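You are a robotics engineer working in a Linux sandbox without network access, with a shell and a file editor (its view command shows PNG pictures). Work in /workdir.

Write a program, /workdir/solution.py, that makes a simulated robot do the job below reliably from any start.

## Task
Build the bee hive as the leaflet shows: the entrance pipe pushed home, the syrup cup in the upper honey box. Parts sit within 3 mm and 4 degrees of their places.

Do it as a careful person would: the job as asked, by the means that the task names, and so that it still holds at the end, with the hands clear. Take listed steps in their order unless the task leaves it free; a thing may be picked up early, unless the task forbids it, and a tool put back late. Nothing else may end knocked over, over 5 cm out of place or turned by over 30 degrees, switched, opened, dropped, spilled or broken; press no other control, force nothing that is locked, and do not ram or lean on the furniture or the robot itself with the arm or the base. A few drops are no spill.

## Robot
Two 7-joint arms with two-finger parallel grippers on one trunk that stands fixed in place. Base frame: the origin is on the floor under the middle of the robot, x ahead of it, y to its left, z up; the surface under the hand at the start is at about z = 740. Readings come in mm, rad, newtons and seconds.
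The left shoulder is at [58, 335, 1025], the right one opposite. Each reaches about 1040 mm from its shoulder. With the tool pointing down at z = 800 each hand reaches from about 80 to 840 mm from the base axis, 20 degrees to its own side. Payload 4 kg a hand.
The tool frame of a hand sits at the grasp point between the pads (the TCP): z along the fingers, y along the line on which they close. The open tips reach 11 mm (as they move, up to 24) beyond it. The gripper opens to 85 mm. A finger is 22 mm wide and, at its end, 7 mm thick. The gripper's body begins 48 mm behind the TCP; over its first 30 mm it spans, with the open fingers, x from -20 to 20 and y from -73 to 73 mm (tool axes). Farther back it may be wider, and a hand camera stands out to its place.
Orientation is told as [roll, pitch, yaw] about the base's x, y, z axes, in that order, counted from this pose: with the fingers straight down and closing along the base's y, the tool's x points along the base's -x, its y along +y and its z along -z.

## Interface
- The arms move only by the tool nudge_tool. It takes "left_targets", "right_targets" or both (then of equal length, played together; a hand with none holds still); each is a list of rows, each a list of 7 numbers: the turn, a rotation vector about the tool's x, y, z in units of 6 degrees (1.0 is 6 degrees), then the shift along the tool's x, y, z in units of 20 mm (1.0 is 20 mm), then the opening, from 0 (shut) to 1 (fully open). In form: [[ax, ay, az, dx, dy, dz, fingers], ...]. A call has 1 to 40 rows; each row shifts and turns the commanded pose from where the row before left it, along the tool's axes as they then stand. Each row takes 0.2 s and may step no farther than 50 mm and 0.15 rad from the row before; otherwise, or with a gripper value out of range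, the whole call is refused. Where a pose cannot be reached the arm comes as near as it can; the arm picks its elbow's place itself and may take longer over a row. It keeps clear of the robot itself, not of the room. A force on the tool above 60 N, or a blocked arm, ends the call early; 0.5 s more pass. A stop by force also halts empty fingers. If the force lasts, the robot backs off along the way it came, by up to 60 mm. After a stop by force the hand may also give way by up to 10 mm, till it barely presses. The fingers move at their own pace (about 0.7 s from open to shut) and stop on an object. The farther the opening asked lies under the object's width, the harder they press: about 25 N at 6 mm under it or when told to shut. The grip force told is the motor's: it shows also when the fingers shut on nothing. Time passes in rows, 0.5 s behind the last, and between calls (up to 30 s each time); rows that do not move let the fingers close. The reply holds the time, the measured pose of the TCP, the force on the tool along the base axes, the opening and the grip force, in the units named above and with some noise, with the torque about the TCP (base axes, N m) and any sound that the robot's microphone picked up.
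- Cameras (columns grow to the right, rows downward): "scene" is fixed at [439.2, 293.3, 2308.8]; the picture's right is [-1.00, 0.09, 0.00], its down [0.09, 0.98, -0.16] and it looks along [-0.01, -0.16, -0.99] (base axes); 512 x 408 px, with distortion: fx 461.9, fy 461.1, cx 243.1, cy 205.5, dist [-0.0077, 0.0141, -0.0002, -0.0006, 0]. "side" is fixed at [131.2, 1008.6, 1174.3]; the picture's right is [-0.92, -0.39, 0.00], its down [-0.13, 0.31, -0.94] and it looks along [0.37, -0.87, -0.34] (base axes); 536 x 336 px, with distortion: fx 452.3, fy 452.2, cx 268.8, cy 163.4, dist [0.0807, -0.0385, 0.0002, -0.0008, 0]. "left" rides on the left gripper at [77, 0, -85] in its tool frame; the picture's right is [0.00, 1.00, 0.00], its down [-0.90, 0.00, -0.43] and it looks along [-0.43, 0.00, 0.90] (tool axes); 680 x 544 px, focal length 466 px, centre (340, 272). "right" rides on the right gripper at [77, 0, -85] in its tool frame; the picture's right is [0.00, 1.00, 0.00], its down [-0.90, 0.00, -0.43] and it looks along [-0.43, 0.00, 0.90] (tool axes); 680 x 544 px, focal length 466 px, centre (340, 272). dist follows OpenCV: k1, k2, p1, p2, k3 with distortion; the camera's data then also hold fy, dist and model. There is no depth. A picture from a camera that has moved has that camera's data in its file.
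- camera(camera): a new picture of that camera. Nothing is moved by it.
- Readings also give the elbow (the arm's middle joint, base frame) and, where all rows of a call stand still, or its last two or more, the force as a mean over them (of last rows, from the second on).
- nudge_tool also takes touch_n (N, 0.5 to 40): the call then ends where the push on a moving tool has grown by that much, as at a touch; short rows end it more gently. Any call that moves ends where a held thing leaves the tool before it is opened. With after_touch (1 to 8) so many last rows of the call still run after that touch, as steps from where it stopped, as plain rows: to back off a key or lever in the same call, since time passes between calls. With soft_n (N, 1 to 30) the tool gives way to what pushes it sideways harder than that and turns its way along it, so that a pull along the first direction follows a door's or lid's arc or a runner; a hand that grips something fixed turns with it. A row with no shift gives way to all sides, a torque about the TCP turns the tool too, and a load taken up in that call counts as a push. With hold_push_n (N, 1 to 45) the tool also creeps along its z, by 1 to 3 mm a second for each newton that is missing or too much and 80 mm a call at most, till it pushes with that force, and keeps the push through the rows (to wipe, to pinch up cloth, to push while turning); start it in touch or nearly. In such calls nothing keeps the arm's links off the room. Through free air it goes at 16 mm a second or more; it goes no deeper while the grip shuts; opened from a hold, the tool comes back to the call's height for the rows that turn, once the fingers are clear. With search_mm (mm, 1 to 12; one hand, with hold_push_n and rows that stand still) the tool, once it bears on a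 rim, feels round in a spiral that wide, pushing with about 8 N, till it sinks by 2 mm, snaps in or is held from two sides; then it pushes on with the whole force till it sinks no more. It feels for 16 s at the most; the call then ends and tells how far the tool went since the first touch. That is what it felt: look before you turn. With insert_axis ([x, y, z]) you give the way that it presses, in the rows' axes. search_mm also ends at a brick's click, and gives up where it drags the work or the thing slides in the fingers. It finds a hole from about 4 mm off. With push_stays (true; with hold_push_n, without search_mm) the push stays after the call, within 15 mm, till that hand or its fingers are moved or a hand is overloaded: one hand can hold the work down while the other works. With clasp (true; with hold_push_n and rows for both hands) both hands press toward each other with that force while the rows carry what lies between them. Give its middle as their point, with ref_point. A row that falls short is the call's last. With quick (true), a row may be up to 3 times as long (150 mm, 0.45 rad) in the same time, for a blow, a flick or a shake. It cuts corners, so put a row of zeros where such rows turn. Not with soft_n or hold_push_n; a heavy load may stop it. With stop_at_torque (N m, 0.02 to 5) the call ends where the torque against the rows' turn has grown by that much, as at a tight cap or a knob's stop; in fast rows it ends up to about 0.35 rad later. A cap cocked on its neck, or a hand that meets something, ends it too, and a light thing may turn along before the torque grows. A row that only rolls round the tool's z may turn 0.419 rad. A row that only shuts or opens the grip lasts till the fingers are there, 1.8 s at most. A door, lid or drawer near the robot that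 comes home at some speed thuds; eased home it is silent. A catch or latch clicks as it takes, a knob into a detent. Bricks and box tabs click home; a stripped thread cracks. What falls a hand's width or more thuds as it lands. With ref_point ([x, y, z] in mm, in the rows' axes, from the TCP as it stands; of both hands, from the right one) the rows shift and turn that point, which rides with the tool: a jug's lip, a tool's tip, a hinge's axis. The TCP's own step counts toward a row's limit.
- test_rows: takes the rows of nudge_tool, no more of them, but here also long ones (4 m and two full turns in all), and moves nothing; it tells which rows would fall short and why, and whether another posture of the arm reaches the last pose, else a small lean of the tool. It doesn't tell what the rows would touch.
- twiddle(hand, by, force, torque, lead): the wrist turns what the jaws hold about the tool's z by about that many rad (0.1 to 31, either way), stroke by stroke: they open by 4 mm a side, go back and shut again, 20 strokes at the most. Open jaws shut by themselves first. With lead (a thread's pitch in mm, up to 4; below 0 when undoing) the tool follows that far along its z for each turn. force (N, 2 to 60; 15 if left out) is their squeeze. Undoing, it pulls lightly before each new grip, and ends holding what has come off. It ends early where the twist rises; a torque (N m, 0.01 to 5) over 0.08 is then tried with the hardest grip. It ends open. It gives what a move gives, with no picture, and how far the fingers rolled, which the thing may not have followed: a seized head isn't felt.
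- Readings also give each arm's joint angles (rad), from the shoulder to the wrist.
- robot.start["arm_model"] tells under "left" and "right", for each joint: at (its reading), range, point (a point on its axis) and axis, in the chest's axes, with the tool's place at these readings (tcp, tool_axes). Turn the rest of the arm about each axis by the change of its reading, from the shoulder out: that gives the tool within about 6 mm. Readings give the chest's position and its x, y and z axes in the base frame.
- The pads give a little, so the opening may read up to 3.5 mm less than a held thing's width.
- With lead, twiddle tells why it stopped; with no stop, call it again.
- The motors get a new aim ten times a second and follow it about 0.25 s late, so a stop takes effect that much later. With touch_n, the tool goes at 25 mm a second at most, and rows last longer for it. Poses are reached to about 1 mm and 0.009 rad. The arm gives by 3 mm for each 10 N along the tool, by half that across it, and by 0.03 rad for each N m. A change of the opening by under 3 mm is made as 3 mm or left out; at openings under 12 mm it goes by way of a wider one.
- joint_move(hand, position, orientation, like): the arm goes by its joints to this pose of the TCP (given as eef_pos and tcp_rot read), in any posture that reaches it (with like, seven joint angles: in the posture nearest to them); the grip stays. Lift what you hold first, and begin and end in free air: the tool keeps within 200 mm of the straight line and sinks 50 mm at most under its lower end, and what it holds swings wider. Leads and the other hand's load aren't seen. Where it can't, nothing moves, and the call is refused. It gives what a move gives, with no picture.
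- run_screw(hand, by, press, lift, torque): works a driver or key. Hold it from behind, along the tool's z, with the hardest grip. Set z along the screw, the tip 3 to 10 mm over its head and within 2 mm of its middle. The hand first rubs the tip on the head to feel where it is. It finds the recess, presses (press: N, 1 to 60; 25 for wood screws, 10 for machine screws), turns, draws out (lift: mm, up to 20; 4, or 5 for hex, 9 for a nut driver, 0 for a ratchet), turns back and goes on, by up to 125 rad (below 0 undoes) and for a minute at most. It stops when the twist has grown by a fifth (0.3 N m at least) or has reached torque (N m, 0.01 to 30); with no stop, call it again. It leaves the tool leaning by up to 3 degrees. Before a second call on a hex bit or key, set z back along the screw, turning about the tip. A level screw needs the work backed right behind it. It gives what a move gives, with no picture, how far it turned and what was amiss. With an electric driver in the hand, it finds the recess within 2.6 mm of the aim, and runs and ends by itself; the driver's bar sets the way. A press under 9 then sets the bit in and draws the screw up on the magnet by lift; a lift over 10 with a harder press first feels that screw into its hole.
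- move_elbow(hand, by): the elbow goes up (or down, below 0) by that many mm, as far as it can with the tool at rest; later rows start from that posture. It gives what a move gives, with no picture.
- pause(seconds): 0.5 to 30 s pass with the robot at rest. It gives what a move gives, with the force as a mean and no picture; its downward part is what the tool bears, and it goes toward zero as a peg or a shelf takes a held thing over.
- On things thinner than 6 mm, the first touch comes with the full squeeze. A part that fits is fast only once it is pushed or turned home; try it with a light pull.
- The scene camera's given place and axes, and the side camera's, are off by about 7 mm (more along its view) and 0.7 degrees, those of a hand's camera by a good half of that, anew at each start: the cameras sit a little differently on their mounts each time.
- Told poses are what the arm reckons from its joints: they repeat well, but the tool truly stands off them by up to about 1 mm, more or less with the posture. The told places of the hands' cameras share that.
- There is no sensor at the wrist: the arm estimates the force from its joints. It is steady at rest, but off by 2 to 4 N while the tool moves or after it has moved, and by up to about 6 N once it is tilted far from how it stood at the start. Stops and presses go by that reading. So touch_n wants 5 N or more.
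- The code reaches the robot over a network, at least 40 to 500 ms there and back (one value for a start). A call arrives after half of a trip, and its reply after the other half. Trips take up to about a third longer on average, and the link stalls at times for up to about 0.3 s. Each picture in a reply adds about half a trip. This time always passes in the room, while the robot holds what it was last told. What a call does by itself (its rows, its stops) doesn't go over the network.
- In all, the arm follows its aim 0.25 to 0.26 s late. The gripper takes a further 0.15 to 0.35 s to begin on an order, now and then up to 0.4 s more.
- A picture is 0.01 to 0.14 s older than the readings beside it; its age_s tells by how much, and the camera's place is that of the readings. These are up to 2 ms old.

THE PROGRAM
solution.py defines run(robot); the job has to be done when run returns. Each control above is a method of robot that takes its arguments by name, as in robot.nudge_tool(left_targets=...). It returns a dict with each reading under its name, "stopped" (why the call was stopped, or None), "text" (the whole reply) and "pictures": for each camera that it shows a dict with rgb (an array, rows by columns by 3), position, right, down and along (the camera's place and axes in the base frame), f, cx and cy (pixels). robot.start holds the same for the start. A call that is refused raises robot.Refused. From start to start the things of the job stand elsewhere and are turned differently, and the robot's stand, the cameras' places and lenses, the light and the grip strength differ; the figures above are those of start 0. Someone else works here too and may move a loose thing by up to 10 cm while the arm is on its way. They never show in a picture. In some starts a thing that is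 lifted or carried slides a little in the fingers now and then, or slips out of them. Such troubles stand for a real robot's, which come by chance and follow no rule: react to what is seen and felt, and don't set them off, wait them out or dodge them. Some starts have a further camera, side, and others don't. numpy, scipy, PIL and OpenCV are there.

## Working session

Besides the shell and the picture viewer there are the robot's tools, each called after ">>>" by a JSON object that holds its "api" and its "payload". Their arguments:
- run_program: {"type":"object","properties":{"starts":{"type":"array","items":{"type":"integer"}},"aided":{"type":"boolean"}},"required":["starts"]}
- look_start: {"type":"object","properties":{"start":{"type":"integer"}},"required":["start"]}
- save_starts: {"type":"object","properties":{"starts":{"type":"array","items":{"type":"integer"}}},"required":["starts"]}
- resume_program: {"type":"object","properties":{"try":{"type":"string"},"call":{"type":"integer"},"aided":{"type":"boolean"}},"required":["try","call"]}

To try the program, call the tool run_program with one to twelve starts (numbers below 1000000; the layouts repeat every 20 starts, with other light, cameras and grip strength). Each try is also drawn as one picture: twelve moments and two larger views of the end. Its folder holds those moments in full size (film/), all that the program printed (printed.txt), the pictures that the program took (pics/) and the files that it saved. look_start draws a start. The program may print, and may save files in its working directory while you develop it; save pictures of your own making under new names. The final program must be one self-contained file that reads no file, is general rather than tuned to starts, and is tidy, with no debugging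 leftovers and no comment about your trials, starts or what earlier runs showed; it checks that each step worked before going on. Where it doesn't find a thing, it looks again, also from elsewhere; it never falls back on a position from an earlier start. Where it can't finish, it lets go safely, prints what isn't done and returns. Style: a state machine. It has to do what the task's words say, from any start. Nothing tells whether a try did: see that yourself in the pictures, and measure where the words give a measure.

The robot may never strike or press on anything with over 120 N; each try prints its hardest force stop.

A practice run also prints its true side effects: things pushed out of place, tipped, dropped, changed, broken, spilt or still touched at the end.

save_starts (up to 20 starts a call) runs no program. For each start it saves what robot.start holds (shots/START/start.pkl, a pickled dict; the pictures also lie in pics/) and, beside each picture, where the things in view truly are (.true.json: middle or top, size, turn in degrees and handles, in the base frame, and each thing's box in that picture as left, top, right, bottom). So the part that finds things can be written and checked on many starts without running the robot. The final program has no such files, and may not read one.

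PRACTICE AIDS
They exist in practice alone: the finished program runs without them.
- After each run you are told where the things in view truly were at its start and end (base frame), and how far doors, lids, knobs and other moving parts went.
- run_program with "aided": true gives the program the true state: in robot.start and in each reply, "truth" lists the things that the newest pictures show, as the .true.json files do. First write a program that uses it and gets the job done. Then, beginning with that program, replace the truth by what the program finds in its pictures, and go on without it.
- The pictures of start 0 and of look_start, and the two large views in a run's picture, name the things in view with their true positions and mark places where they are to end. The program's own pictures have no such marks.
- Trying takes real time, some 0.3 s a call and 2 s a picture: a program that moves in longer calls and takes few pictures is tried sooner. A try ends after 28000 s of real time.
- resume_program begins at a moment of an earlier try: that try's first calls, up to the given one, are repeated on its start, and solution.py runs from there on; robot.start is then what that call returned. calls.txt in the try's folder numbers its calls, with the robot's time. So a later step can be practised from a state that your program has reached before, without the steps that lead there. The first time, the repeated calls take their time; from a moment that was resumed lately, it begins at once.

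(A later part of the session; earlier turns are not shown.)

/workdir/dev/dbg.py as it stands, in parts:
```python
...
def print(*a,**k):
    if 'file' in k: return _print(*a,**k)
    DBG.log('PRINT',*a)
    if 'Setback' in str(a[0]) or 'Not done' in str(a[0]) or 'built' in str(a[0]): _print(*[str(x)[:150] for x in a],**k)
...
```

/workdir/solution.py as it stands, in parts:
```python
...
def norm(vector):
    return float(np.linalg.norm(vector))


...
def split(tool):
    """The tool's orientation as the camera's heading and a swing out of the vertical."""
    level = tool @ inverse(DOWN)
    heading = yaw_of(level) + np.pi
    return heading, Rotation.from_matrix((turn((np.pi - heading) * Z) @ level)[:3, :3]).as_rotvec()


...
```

>>> {"api": "run_program", "payload": {"starts": [120,121,122,123,124,125,126,127,128,129,130,131]}}

```text
start 120: the program ran to its end; ended at 699 s after 313 calls; force stops 0; side effects: none; picture: runs/046_start120/film.png
truly, at the start (base frame, mm): hive floor middle [374.0, -8.0, 757.0], turned 67.0 degrees; nest box middle [380.0, 243.0, 771.0], turned 92.0 degrees; brood box middle [573.0, -87.0, 766.0], turned -125.0 degrees; honey box middle [371.0, -195.0, 762.0], turned 74.0 degrees; honey box middle [601.0, 212.0, 762.0], turned 114.0 degrees; syrup cup middle [418.0, 402.0, 752.0], turned -5.0 degrees; inner cover middle [559.0, 482.0, 750.0], turned -139.0 degrees; hive roof middle [522.0, -441.0, 772.0], turned 139.0 degrees; entrance pipe middle [301.0, -398.0, 752.0], turned 7.0 degrees
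truly, at the end (base frame, mm): hive floor middle [373.0, -8.0, 757.0], turned 67.0 degrees; nest box middle [357.0, -1.0, 793.0], turned 66.0 degrees; brood box middle [356.0, 0.0, 838.0], turned 67.0 degrees; honey box middle [356.0, 1.0, 874.0], turned 67.0 degrees; honey box middle [357.0, 0.0, 906.0], turned 67.0 degrees; syrup cup middle [357.0, 1.0, 900.0], turned 61.0 degrees; inner cover middle [357.0, 0.0, 926.0], turned 66.0 degrees; hive roof middle [357.0, 0.0, 952.0], turned 67.0 degrees; entrance pipe middle [416.0, -26.0, 785.0], turned 66.0 degrees
The nest box is in place.
The entrance pipe is home.
The brood box is in place.
The honey box is in place.
The honey box is in place.
The syrup cup is in place.
The inner cover is in place.
The roof is in place.
The hive is built.

start 121: the program ran to its end; ended at 686 s after 387 calls; force stops 0; side effects: none; picture: runs/046_start121/film.png
truly, at the start (base frame, mm): hive floor middle [647.0, 23.0, 757.0], turned 97.0 degrees; nest box middle [441.0, 140.0, 771.0], turned 20.0 degrees; brood box middle [679.0, -214.0, 766.0], turned -89.0 degrees; honey box middle [473.0, -126.0, 762.0], turned -92.0 degrees; honey box middle [701.0, 252.0, 762.0], turned 89.0 degrees; syrup cup middle [411.0, 288.0, 752.0], turned -40.0 degrees; inner cover middle [531.0, 390.0, 750.0], turned 2.0 degrees; hive roof middle [691.0, -413.0, 772.0], turned 149.0 degrees; entrance pipe middle [408.0, -436.0, 752.0], turned 154.0 degrees
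truly, at the end (base frame, mm): hive floor middle [645.0, 24.0, 757.0], turned 95.0 degrees; nest box middle [627.0, 23.0, 793.0], turned 95.0 degrees; brood box middle [626.0, 22.0, 838.0], turned 95.0 degrees; honey box middle [626.0, 23.0, 874.0], turned 95.0 degrees; honey box middle [626.0, 23.0, 906.0], turned 95.0 degrees; syrup cup middle [627.0, 23.0, 900.0], turned 56.0 degrees; inner cover middle [626.0, 22.0, 926.0], turned 95.0 degrees; hive roof middle [626.0, 23.0, 952.0], turned 95.0 degrees; entrance pipe middle [691.0, 29.0, 785.0], turned 95.0 degrees
The nest box is in place.
The entrance pipe is home.
The brood box is in place.
The honey box is in place.
The honey box is in place.
The syrup cup is in place.
Setback: the left hand was stopped: stopped in row 3 (left hand): the held thing left the tool; the commanded pose is now the measured one
Setback: the left hand was stopped: stopped in row 8 (left hand): the held thing left the tool; the commanded pose is now the measured one
The inner cover is in place.
The roof is in place.
The hive is built.

start 122: the program ran to its end; ended at 594 s after 313 calls; force stops 0; side effects: none; picture: runs/046_start122/film.png
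truly, at the start (base frame, mm): hive floor middle [431.0, -12.0, 757.0], turned -81.0 degrees; nest box middle [401.0, 165.0, 771.0], turned -173.0 degrees; brood box middle [556.0, -207.0, 766.0], turned -14.0 degrees; honey box middle [389.0, -228.0, 762.0], turned -84.0 degrees; honey box middle [579.0, 220.0, 762.0], turned -170.0 degrees; syrup cup middle [283.0, 194.0, 752.0], turned 29.0 degrees; inner cover middle [539.0, 395.0, 750.0], turned -153.0 degrees; hive roof middle [546.0, -446.0, 772.0], turned 90.0 degrees; entrance pipe middle [373.0, -372.0, 752.0], turned 72.0 degrees; hive leaflet middle [804.0, 6.0, 873.0], turned -92.0 degrees
truly, at the end (base frame, mm): hive floor middle [434.0, -12.0, 757.0], turned -81.0 degrees; nest box middle [452.0, -9.0, 793.0], turned -81.0 degrees; brood box middle [452.0, -9.0, 838.0], turned -81.0 degrees; honey box middle [452.0, -10.0, 874.0], turned -81.0 degrees; honey box middle [452.0, -10.0, 906.0], turned -81.0 degrees; syrup cup middle [451.0, -10.0, 900.0], turned -5.0 degrees; inner cover middle [452.0, -9.0, 926.0], turned -81.0 degrees; hive roof middle [452.0, -10.0, 952.0], turned 99.0 degrees; entrance pipe middle [389.0, -19.0, 785.0], turned -81.0 degrees
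The nest box is in place.
The entrance pipe is home.
The brood box is in place.
The honey box is in place.
The honey box is in place.
The syrup cup is in place.
The inner cover is in place.
The roof is in place.
The hive is built.

start 123: the program ran to its end; ended at 660 s after 347 calls; force stops 0; side effects: none; picture: runs/046_start123/film.png
truly, at the start (base frame, mm): hive floor middle [467.0, 70.0, 757.0], turned 126.0 degrees; nest box middle [399.0, 275.0, 771.0], turned -168.0 degrees; brood box middle [616.0, -162.0, 766.0], turned -61.0 degrees; honey box middle [417.0, -165.0, 762.0], turned 35.0 degrees; honey box middle [579.0, 280.0, 762.0], turned 92.0 degrees; syrup cup middle [367.0, 466.0, 752.0], turned -90.0 degrees; inner cover middle [674.0, 484.0, 750.0], turned 3.0 degrees; hive roof middle [584.0, -378.0, 772.0], turned 165.0 degrees; entrance pipe middle [410.0, -297.0, 752.0], turned -126.0 degrees
truly, at the end (base frame, mm): hive floor middle [467.0, 70.0, 757.0], turned 126.0 degrees; nest box middle [453.0, 59.0, 793.0], turned 126.0 degrees; brood box middle [453.0, 59.0, 838.0], turned 126.0 degrees; honey box middle [452.0, 61.0, 906.0], turned 126.0 degrees; honey box middle [453.0, 60.0, 874.0], turned 126.0 degrees; syrup cup middle [452.0, 61.0, 900.0], turned 170.0 degrees; inner cover middle [453.0, 61.0, 926.0], turned 126.0 degrees; hive roof middle [452.0, 62.0, 952.0], turned -53.0 degrees; entrance pipe middle [504.0, 98.0, 785.0], turned 126.0 degrees
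Setback: the nest box is not where it was
The nest box is in place.
The entrance pipe is home.
The brood box is in place.
The honey box is in place.
The honey box is in place.
The syrup cup is in place.
The inner cover is in place.
The roof is in place.
The hive is built.

start 124: the program ran to its end; ended at 535 s after 310 calls; force stops 0; side effects: none; picture: runs/046_start124/film.png
truly, at the start (base frame, mm): hive floor middle [627.0, 91.0, 757.0], turned -101.0 degrees; nest box middle [472.0, 257.0, 771.0], turned -86.0 degrees; brood box middle [690.0, -103.0, 766.0], turned -177.0 degrees; honey box middle [480.0, -137.0, 762.0], turned -129.0 degrees; honey box middle [692.0, 280.0, 762.0], turned -107.0 degrees; syrup cup middle [485.0, 428.0, 752.0], turned 59.0 degrees; inner cover middle [632.0, 465.0, 750.0], turned 87.0 degrees; hive roof middle [684.0, -346.0, 772.0], turned -175.0 degrees; entrance pipe middle [468.0, 99.0, 752.0], turned 98.0 degrees
truly, at the end (base frame, mm): hive floor middle [630.0, 91.0, 757.0], turned -101.0 degrees; nest box middle [648.0, 87.0, 793.0], turned -101.0 degrees; brood box middle [648.0, 88.0, 838.0], turned -101.0 degrees; honey box middle [647.0, 88.0, 906.0], turned -101.0 degrees; honey box middle [648.0, 88.0, 874.0], turned -101.0 degrees; syrup cup middle [648.0, 87.0, 900.0], turned -60.0 degrees; inner cover middle [647.0, 88.0, 926.0], turned -101.0 degrees; hive roof middle [648.0, 88.0, 952.0], turned -101.0 degrees; entrance pipe middle [584.0, 99.0, 785.0], turned -101.0 degrees
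The nest box is in place.
The entrance pipe is home.
The brood box is in place.
The honey box is in place.
The honey box is in place.
The syrup cup is in place.
The inner cover is in place.
The roof is in place.
The hive is built.

start 125: the program ran to its end; ended at 671 s after 370 calls; force stops 0; side effects: none; picture: runs/046_start125/film.png
truly, at the start (base frame, mm): hive floor middle [611.0, 47.0, 757.0], turned -88.0 degrees; nest box middle [500.0, 260.0, 771.0], turned 148.0 degrees; brood box middle [704.0, -149.0, 766.0], turned 24.0 degrees; honey box middle [510.0, -121.0, 762.0], turned -112.0 degrees; honey box middle [717.0, 206.0, 762.0], turned 96.0 degrees; syrup cup middle [541.0, 469.0, 752.0], turned -154.0 degrees; inner cover middle [800.0, 389.0, 750.0], turned 126.0 degrees; hive roof middle [653.0, -385.0, 772.0], turned 40.0 degrees; entrance pipe middle [493.0, -392.0, 752.0], turned -154.0 degrees
truly, at the end (base frame, mm): hive floor middle [620.0, 48.0, 757.0], turned -88.0 degrees; nest box middle [638.0, 49.0, 793.0], turned -89.0 degrees; brood box middle [638.0, 49.0, 838.0], turned -88.0 degrees; honey box middle [639.0, 49.0, 906.0], turned -88.0 degrees; honey box middle [639.0, 49.0, 874.0], turned -88.0 degrees; syrup cup middle [640.0, 49.0, 900.0], turned 117.0 degrees; inner cover middle [639.0, 49.0, 926.0], turned -88.0 degrees; hive roof middle [639.0, 49.0, 952.0], turned 92.0 degrees; entrance pipe middle [574.0, 47.0, 785.0], turned -88.0 degrees
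The nest box is in place.
The entrance pipe is home.
The brood box is in place.
The honey box is in place.
Setback: the honey box is not where it was
The honey box is in place.
The syrup cup is in place.
The inner cover is in place.
The roof is in place.
The hive is built.

start 126: the program ran to its end; ended at 623 s after 334 calls; force stops 0; side effects: none; picture: runs/046_start126/film.png
truly, at the start (base frame, mm): hive floor middle [608.0, 8.0, 757.0], turned -89.0 degrees; nest box middle [520.0, 161.0, 771.0], turned 92.0 degrees; brood box middle [702.0, -146.0, 766.0], turned 173.0 degrees; honey box middle [500.0, -174.0, 762.0], turned -109.0 degrees; honey box middle [705.0, 180.0, 762.0], turned 145.0 degrees; syrup cup middle [546.0, 397.0, 752.0], turned -108.0 degrees; inner cover middle [702.0, 420.0, 750.0], turned -42.0 degrees; hive roof middle [669.0, -377.0, 772.0], turned -108.0 degrees; entrance pipe middle [456.0, -360.0, 752.0], turned 24.0 degrees
truly, at the end (base frame, mm): hive floor middle [618.0, 7.0, 757.0], turned -88.0 degrees; nest box middle [636.0, 7.0, 793.0], turned -88.0 degrees; brood box middle [636.0, 7.0, 838.0], turned -88.0 degrees; honey box middle [635.0, 8.0, 906.0], turned -88.0 degrees; honey box middle [636.0, 7.0, 874.0], turned -88.0 degrees; syrup cup middle [636.0, 8.0, 900.0], turned -86.0 degrees; inner cover middle [635.0, 7.0, 926.0], turned -88.0 degrees; hive roof middle [636.0, 9.0, 952.0], turned -88.0 degrees; entrance pipe middle [572.0, 5.0, 785.0], turned -89.0 degrees
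The nest box is in place.
The entrance pipe is home.
The brood box is in place.
The honey box is in place.
The honey box is in place.
The syrup cup is in place.
The inner cover is in place.
The roof is in place.
The hive is built.

start 127: the program ran to its end; ended at 550 s after 316 calls; force stops 0; side effects: none; picture: runs/046_start127/film.png
truly, at the start (base frame, mm): hive floor middle [508.0, 141.0, 757.0], turned -85.0 degrees; nest box middle [384.0, 323.0, 771.0], turned 171.0 degrees; brood box middle [589.0, -59.0, 766.0], turned -121.0 degrees; honey box middle [411.0, -52.0, 762.0], turned -178.0 degrees; honey box middle [575.0, 324.0, 762.0], turned -69.0 degrees; syrup cup middle [432.0, 475.0, 752.0], turned -115.0 degrees; inner cover middle [650.0, 591.0, 750.0], turned 63.0 degrees; hive roof middle [581.0, -305.0, 772.0], turned -162.0 degrees; entrance pipe middle [410.0, -250.0, 752.0], turned -13.0 degrees; hive leaflet middle [839.0, 235.0, 873.0], turned -102.0 degrees
truly, at the end (base frame, mm): hive floor middle [511.0, 142.0, 757.0], turned -84.0 degrees; nest box middle [528.0, 144.0, 793.0], turned -84.0 degrees; brood box middle [528.0, 144.0, 838.0], turned -84.0 degrees; honey box middle [527.0, 143.0, 906.0], turned -84.0 degrees; honey box middle [528.0, 144.0, 874.0], turned -84.0 degrees; syrup cup middle [528.0, 143.0, 900.0], turned -155.0 degrees; inner cover middle [528.0, 143.0, 926.0], turned -84.0 degrees; hive roof middle [527.0, 143.0, 952.0], turned 96.0 degrees; entrance pipe middle [464.0, 137.0, 785.0], turned -84.0 degrees
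The nest box is in place.
The entrance pipe is home.
The brood box is in place.
The honey box is in place.
The honey box is in place.
The syrup cup is in place.
The inner cover is in place.
The roof is in place.
The hive is built.

start 128: the program ran to its end; ended at 633 s after 314 calls; force stops 0; side effects: none; picture: runs/046_start128/film.png
truly, at the start (base frame, mm): hive floor middle [484.0, -64.0, 757.0], turned -178.0 degrees; nest box middle [588.0, 109.0, 771.0], turned -104.0 degrees; brood box middle [650.0, -327.0, 766.0], turned -117.0 degrees; honey box middle [482.0, -273.0, 762.0], turned -94.0 degrees; honey box middle [673.0, -102.0, 762.0], turned 108.0 degrees; syrup cup middle [436.0, 261.0, 752.0], turned 140.0 degrees; inner cover middle [709.0, 329.0, 750.0], turned 6.0 degrees; hive roof middle [598.0, -514.0, 772.0], turned 175.0 degrees; entrance pipe middle [468.0, -435.0, 752.0], turned -133.0 degrees
truly, at the end (base frame, mm): hive floor middle [484.0, -65.0, 757.0], turned -178.0 degrees; nest box middle [484.0, -82.0, 793.0], turned -178.0 degrees; brood box middle [484.0, -83.0, 838.0], turned -179.0 degrees; honey box middle [484.0, -82.0, 906.0], turned -179.0 degrees; honey box middle [484.0, -83.0, 874.0], turned -179.0 degrees; syrup cup middle [484.0, -82.0, 900.0], turned 51.0 degrees; inner cover middle [485.0, -82.0, 926.0], turned -179.0 degrees; hive roof middle [484.0, -82.0, 952.0], turned 1.0 degrees; entrance pipe middle [482.0, -18.0, 785.0], turned -178.0 degrees
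The nest box is in place.
The entrance pipe is home.
The brood box is in place.
The honey box is in place.
The honey box is in place.
The syrup cup is in place.
The inner cover is in place.
The roof is in place.
The hive is built.

start 129: the program ran to its end; ended at 800 s after 421 calls; force stops 0; side effects: none; picture: runs/046_start129/film.png
truly, at the start (base frame, mm): hive floor middle [432.0, -25.0, 757.0], turned 94.0 degrees; nest box middle [388.0, 138.0, 771.0], turned -91.0 degrees; brood box middle [526.0, -197.0, 766.0], turned -94.0 degrees; honey box middle [343.0, -217.0, 762.0], turned 126.0 degrees; honey box middle [559.0, 147.0, 762.0], turned 2.0 degrees; syrup cup middle [496.0, 275.0, 752.0], turned 85.0 degrees; inner cover middle [480.0, 444.0, 750.0], turned -62.0 degrees; hive roof middle [454.0, -418.0, 772.0], turned -10.0 degrees; entrance pipe middle [324.0, -427.0, 752.0], turned 31.0 degrees; hive leaflet middle [764.0, -73.0, 873.0], turned -100.0 degrees
truly, at the end (base frame, mm): hive floor middle [430.0, -26.0, 757.0], turned 94.0 degrees; nest box middle [412.0, -27.0, 793.0], turned 94.0 degrees; brood box middle [412.0, -27.0, 838.0], turned 94.0 degrees; honey box middle [413.0, -27.0, 874.0], turned 94.0 degrees; honey box middle [412.0, -27.0, 906.0], turned 94.0 degrees; syrup cup middle [413.0, -27.0, 900.0], turned -46.0 degrees; inner cover middle [412.0, -27.0, 926.0], turned 94.0 degrees; hive roof middle [412.0, -26.0, 952.0], turned 94.0 degrees; entrance pipe middle [477.0, -23.0, 785.0], turned 8.0 degrees
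Setback: the nest box has slid too far in the fingers
Setback: the left hand was stopped: stopped in row 3 (left hand): the held thing left the tool; the commanded pose is now the measured one
The nest box is in place.
Setback: the left hand was stopped: stopped in row 25 (left hand): the held thing left the tool; the commanded pose is now the measured one
The entrance pipe is home.
The brood box is in place.
The honey box is in place.
The honey box is in place.
The syrup cup is in place.
The inner cover is in place.
The roof is in place.
The hive is built.

start 130: the program ran to its end; ended at 530 s after 311 calls; force stops 0; side effects: none; picture: runs/046_start130/film.png
truly, at the start (base frame, mm): hive floor middle [525.0, -37.0, 757.0], turned -97.0 degrees; nest box middle [509.0, 197.0, 771.0], turned -177.0 degrees; brood box middle [734.0, -81.0, 766.0], turned -92.0 degrees; honey box middle [553.0, -254.0, 762.0], turned -136.0 degrees; honey box middle [711.0, 185.0, 762.0], turned -52.0 degrees; syrup cup middle [444.0, 356.0, 752.0], turned -111.0 degrees; inner cover middle [693.0, 396.0, 750.0], turned -55.0 degrees; hive roof middle [775.0, -459.0, 772.0], turned 161.0 degrees; entrance pipe middle [488.0, -453.0, 752.0], turned 49.0 degrees
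truly, at the end (base frame, mm): hive floor middle [530.0, -37.0, 757.0], turned -97.0 degrees; nest box middle [548.0, -39.0, 793.0], turned -97.0 degrees; brood box middle [548.0, -39.0, 838.0], turned -97.0 degrees; honey box middle [548.0, -40.0, 874.0], turned -97.0 degrees; honey box middle [549.0, -40.0, 906.0], turned -97.0 degrees; syrup cup middle [549.0, -40.0, 900.0], turned 132.0 degrees; inner cover middle [548.0, -40.0, 926.0], turned -97.0 degrees; hive roof middle [548.0, -41.0, 952.0], turned 83.0 degrees; entrance pipe middle [484.0, -32.0, 785.0], turned -97.0 degrees
The nest box is in place.
The entrance pipe is home.
The brood box is in place.
The honey box is in place.
The honey box is in place.
The syrup cup is in place.
The inner cover is in place.
The roof is in place.
The hive is built.

start 131: the program ran to its end; ended at 728 s after 314 calls; force stops 0; side effects: none; picture: runs/046_start131/film.png
truly, at the start (base frame, mm): hive floor middle [341.0, -13.0, 757.0], turned -7.0 degrees; nest box middle [352.0, 174.0, 771.0], turned 176.0 degrees; brood box middle [525.0, -200.0, 766.0], turned 5.0 degrees; honey box middle [329.0, -208.0, 762.0], turned -88.0 degrees; honey box middle [531.0, 136.0, 762.0], turned -143.0 degrees; syrup cup middle [466.0, 357.0, 752.0], turned 108.0 degrees; inner cover middle [636.0, 340.0, 750.0], turned -22.0 degrees; hive roof middle [534.0, -441.0, 772.0], turned -12.0 degrees; entrance pipe middle [351.0, -409.0, 752.0], turned 15.0 degrees; hive leaflet middle [789.0, -105.0, 873.0], turned -79.0 degrees
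truly, at the end (base frame, mm): hive floor middle [341.0, -13.0, 757.0], turned -7.0 degrees; nest box middle [343.0, 5.0, 793.0], turned -7.0 degrees; brood box middle [343.0, 5.0, 838.0], turned -7.0 degrees; honey box middle [343.0, 5.0, 874.0], turned -7.0 degrees; honey box middle [343.0, 5.0, 906.0], turned -7.0 degrees; syrup cup middle [343.0, 4.0, 900.0], turned 148.0 degrees; inner cover middle [344.0, 6.0, 926.0], turned -7.0 degrees; hive roof middle [343.0, 6.0, 952.0], turned 173.0 degrees; entrance pipe middle [335.0, -59.0, 785.0], turned -7.0 degrees
The nest box is in place.
The entrance pipe is home.
Setback: the brood box is not where it was
The brood box is in place.
The honey box is in place.
The honey box is in place.
The syrup cup is in place.
The inner cover is in place.
The roof is in place.
The hive is built.
```

```bash
cd /workdir && ls runs/046_start129 runs/046_start129/film; grep -n -i "pipe" src/b_shapes.py; sed -n '/def pipe/,/^$/p' src/b_shapes.py; cat dev/pp.py
```

```text
runs/046_start129:
calls.txt
film
film.png
pics
printed.txt
solution.py

runs/046_start129/film:
00_0s.png
01_31s.png
02_58s.png
03_109s.png
04_137s.png
05_175s.png
06_251s.png
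07_337s.png
08_430s.png
09_535s.png
10_660s.png
11_800s.png
165:def pipe_shape():
166:    shape, middle = Shape(), HEIGHT["pipe"] / 2
168:    shape.rod((0, 10.85, middle), (0, PIPE_TIP - 1, middle), 6.7, 12)
169:    shape.edge((0, 10.85, middle), (0, PIPE_TIP - 3, middle), 6.95, tag=KEY, count=10)
170:    for y, radius, count in ((PIPE_TIP, 5.0, 12), (10.85, 6.95, 12), (-10.85, 4.0, 16)):
213:          "pipe": pipe_shape(), "leaflet": leaflet_shape()}
233:    """From an upright part to one tipped over: the pipe onto its head, the cup onto its side or its rim."""
def pipe_shape():
    shape, middle = Shape(), HEIGHT["pipe"] / 2
    shape.rounded_block((-middle, middle), (-10.85, 10.85), (0, 2 * middle), 1.5, pitch=2.0)
    shape.rod((0, 10.85, middle), (0, PIPE_TIP - 1, middle), 6.7, 12)
    shape.edge((0, 10.85, middle), (0, PIPE_TIP - 3, middle), 6.95, tag=KEY, count=10)
    for y, radius, count in ((PIPE_TIP, 5.0, 12), (10.85, 6.95, 12), (-10.85, 4.0, 16)):
        shape.round_edge((0, y, middle), Y, radius, count, tag=KEY)
    for k in range(4):
        face = shift(z=middle) @ turn(k * QUARTER * Y)
        shape.paint("orange", carry(face, grid((-7, 0, 7), (-6, 0, 6), [middle])))
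    return shape.done()

import sys,glob,re,cv2,numpy as np
d='/workdir/runs/'+sys.argv[1]
calls=[int(l.split()[0]) for l in open(d+'/calls.txt') if 'camera' in l]
pics=sorted([f for f in glob.glob(d+'/pics/*.png') if '/000_' not in f],key=lambda f:int(re.search(r'pics/(\d+)',f).group(1)))
ims=[]
for a in sys.argv[2:]:
    im=cv2.imread(pics[calls.index(int(a))]); cv2.putText(im,a,(5,25),0,0.9,(255,255,255),2); ims.append(im)
while len(ims)%3: ims.append(ims[0]*0)
cv2.imwrite('/tmp/m.png',np.vstack([np.hstack(ims[i:i+3]) for i in range(0,len(ims),3)]))
```

View /workdir/runs/046_start129/film.png

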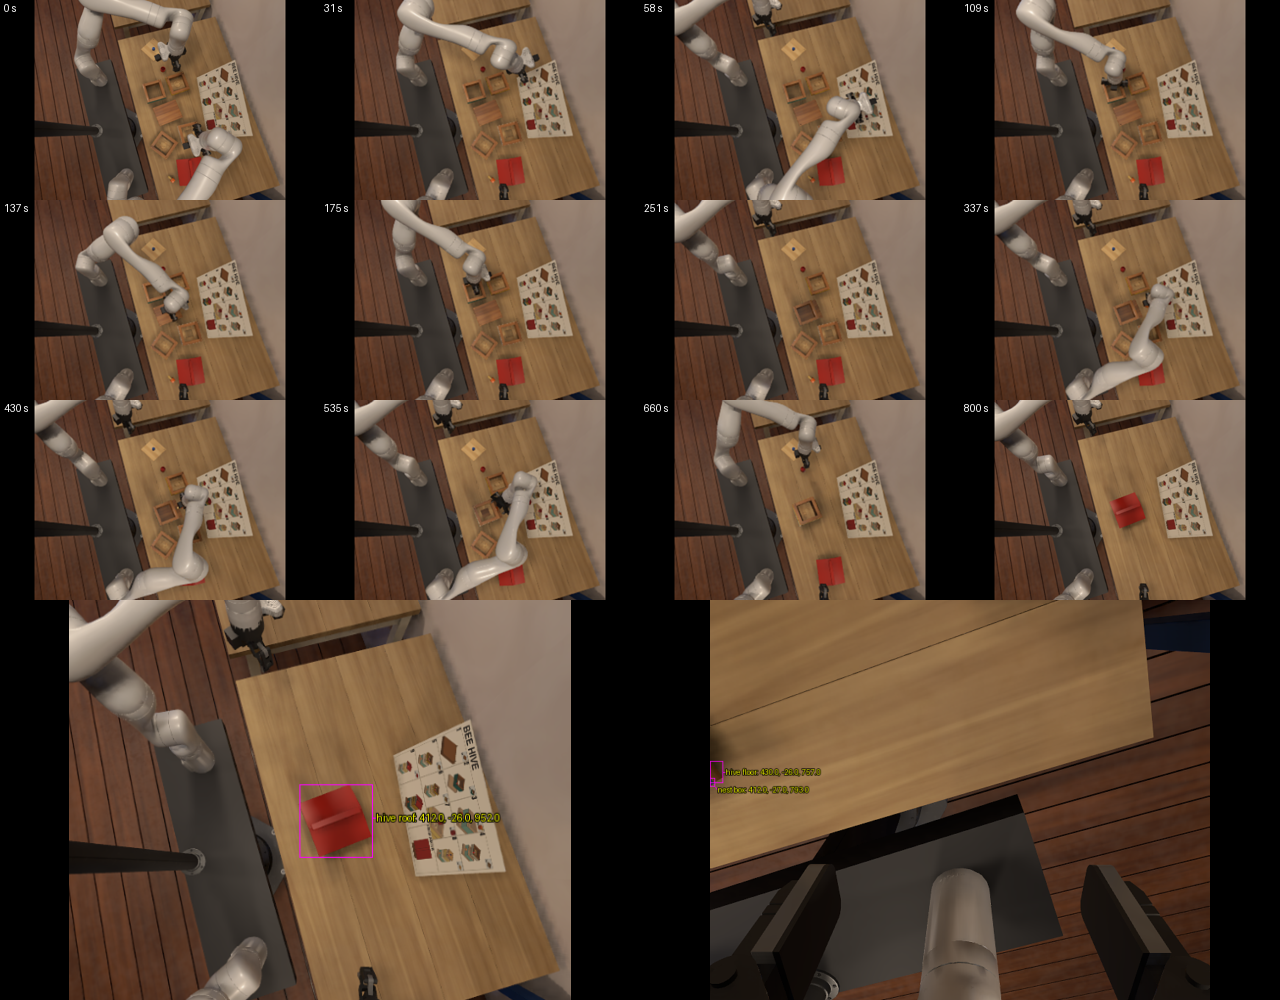

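```bash
cd /workdir && grep camera runs/046_start129/calls.txt | awk '{printf "%s:%s ",$1,$2} END{print ""}'; head -3 runs/046_start129/calls.txt | cut -c1-200
```

```text
6:21.4 8:24.1 10:26.8 12:30.8 14:34.5 16:38.8 18:41.9 21:48.2 23:51.0 25:53.7 27:57.6 29:61.3 31:65.7 33:68.8 36:103.5 38:108.8 41:111.1 49:121.6 58:134.1 60:136.9 62:143.1 65:145.4 77:161.8 79:164.8 81:169.6 83:175.4 86:177.7 94:187.7 96:194.7 109:210.3 112:231.2 114:235.7 117:262.5 120:280.0 128:290.0 134:302.0 136:305.1 139:325.2 149:345.9 152:360.6 155:367.3 163:377.3 165:384.3 174:405.6 176:408.7 178:411.0 181:413.9 189:423.8 192:434.8 199:443.2 202:447.2 229:484.2 231:488.5 233:494.9 236:497.2 244:507.2 246:515.2 259:531.0 261:534.8 263:537.4 265:540.3 268:542.6 276:552.6 278:556.4 291:572.4 293:575.1 296:584.7 298:587.9 301:590.2 309:600.4 311:605.8 324:621.6 327:631.4 330:648.6 332:653.2 335:662.1 343:672.1 345:680.1 355:692.8 357:695.3 359:701.9 362:704.0 370:714.4 372:722.8 385:738.4 388:749.7 390:752.7 392:757.1 395:759.4 403:769.4 405:775.2 418:790.7 420:794.1 
1 1.2 s nudge_tool
2 9.3 s joint_move
3 10.4 s nudge_tool
```

```bash
cd /workdir && python3 dev/pp.py 046_start129 139 149 202 229 261 293
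```

```text
(no output)
```

View /tmp/m.png

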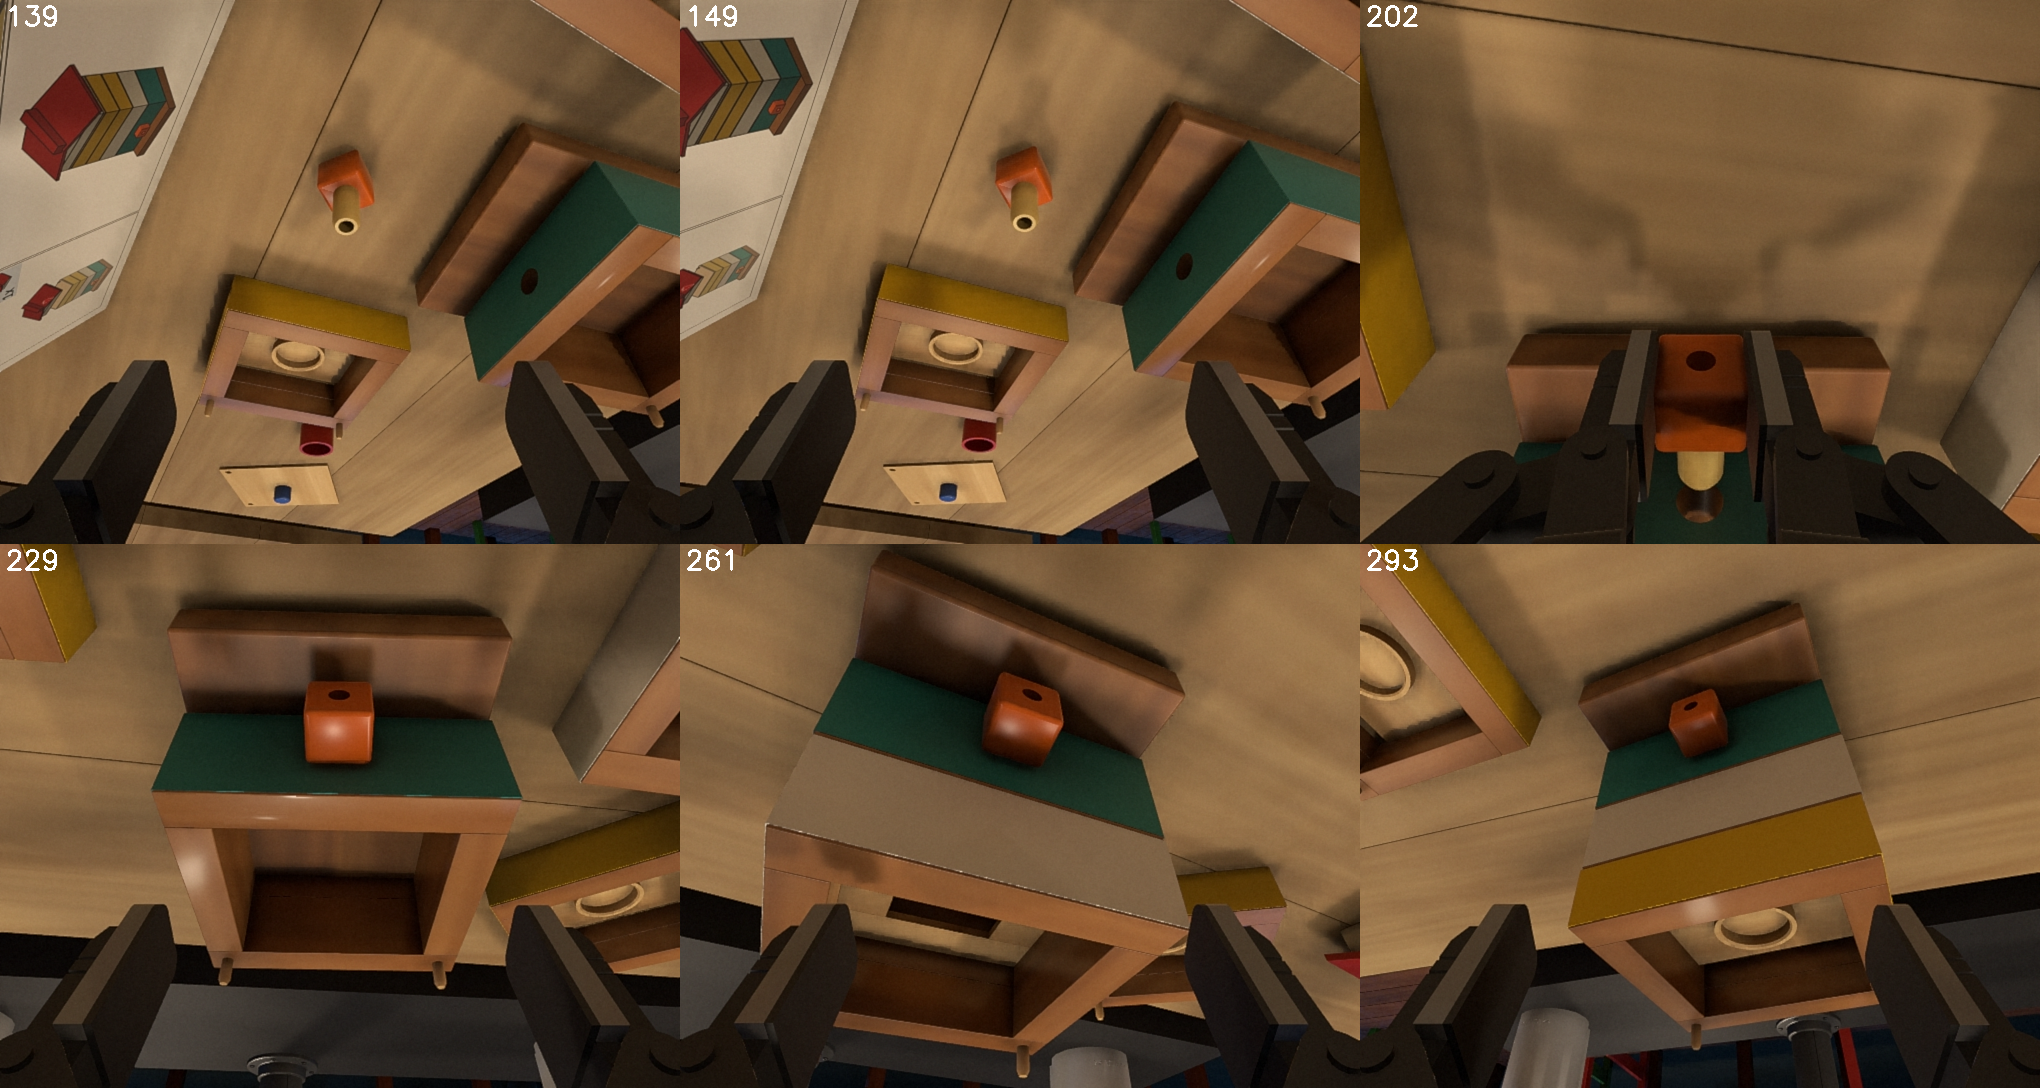

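```bash
cd /workdir && cat > dev/judge.py <<'E'
# usage: python3 dev/judge.py < lines "start floor x y yaw | nest x y | brood | honey874 | honey906 | cup | cover | roof | pipe"
import sys,numpy as np
for l in sys.stdin:
    if not l.strip(): continue
    v=list(map(float,l.split())); s=int(v[0]); f=np.array(v[1:3]); y=np.radians(v[3]); d=np.array([-np.sin(y),np.cos(y)]); c=f+17.5*d
    p=np.array(v[4:]).reshape(-1,2)
    print(s,'off floor axis',np.linalg.norm(p[:-1]-c,axis=1).round(1),'pipe along',round((p[0]-p[-1])@d,1),'aside',round((p[-1]-p[0])@[d[1],-d[0]],1))
E
python3 dev/judge.py <<'E'
120 373 -8 67 357 -1 356 0 356 1 357 0 357 1 357 0 357 0 416 -26
121 645 24 95 627 23 626 22 626 23 626 23 627 23 626 22 626 23 691 29
122 434 -12 -81 452 -9 452 -9 452 -10 452 -10 451 -10 452 -9 452 -10 389 -19
123 467 70 126 453 59 453 59 453 60 452 61 452 61 453 61 452 62 504 98
124 630 91 -101 648 87 648 88 648 88 647 88 648 87 647 88 648 88 584 99
125 620 48 -88 638 49 638 49 639 49 639 49 640 49 639 49 639 49 574 47
126 618 7 -88 636 7 636 7 636 7 635 8 636 8 635 7 636 9 572 5
127 511 142 -84 528 144 528 144 528 144 527 143 528 143 528 143 527 143 464 137
128 484 -65 -178 484 -82 484 -83 484 -83 484 -82 484 -82 485 -82 484 -82 482 -18
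129 430 -26 94 412 -27 412 -27 413 -27 412 -27 413 -27 412 -27 412 -26 477 -23
130 530 -37 -97 548 -39 548 -39 548 -40 549 -40 549 -40 548 -40 548 -41 484 -32
131 341 -13 -7 343 5 343 5 343 5 343 5 343 4 344 6 343 6 335 -59
E
cp solution.py dev/final_046.py
```

```text
120 off floor axis [0.2 1.5 2.3 1.2 2.2 1.2 1.2] pipe along 64.1 aside 0.0
121 off floor axis [0.8 1.6 1.7 1.7 0.8 1.6 1.7] pipe along 64.3 aside 0.4
122 off floor axis [0.8 0.8 1.  1.  0.8 0.8 1. ] pipe along 63.8 aside 0.0
123 off floor axis [0.7 0.7 0.3 1.5 1.5 1.3 2.4] pipe along 64.2 aside 1.6
124 off floor axis [1.1 0.9 0.9 0.4 1.1 0.4 0.9] pipe along 65.1 aside 0.4
125 off floor axis [0.6 0.6 1.6 1.6 2.5 1.6 1.6] pipe along 64.0 aside -0.2
126 off floor axis [0.8 0.8 0.8 0.6 0.6 0.8 1.5] pipe along 64.0 aside -0.2
127 off floor axis [0.4 0.4 0.4 1.6 0.9 0.9 1.6] pipe along 64.4 aside 0.3
128 off floor axis [0.8 0.8 0.8 0.8 0.8 0.6 0.8] pipe along 64.0 aside -0.2
129 off floor axis [0.6 0.6 0.5 0.6 0.5 0.6 1.3] pipe along 65.1 aside -0.5
130 off floor axis [0.6 0.6 1.1 1.8 1.8 1.1 2. ] pipe along 64.4 aside 0.9
131 off floor axis [0.6 0.6 0.6 0.6 0.4 1.8 1.6] pipe along 64.5 aside -0.1
```

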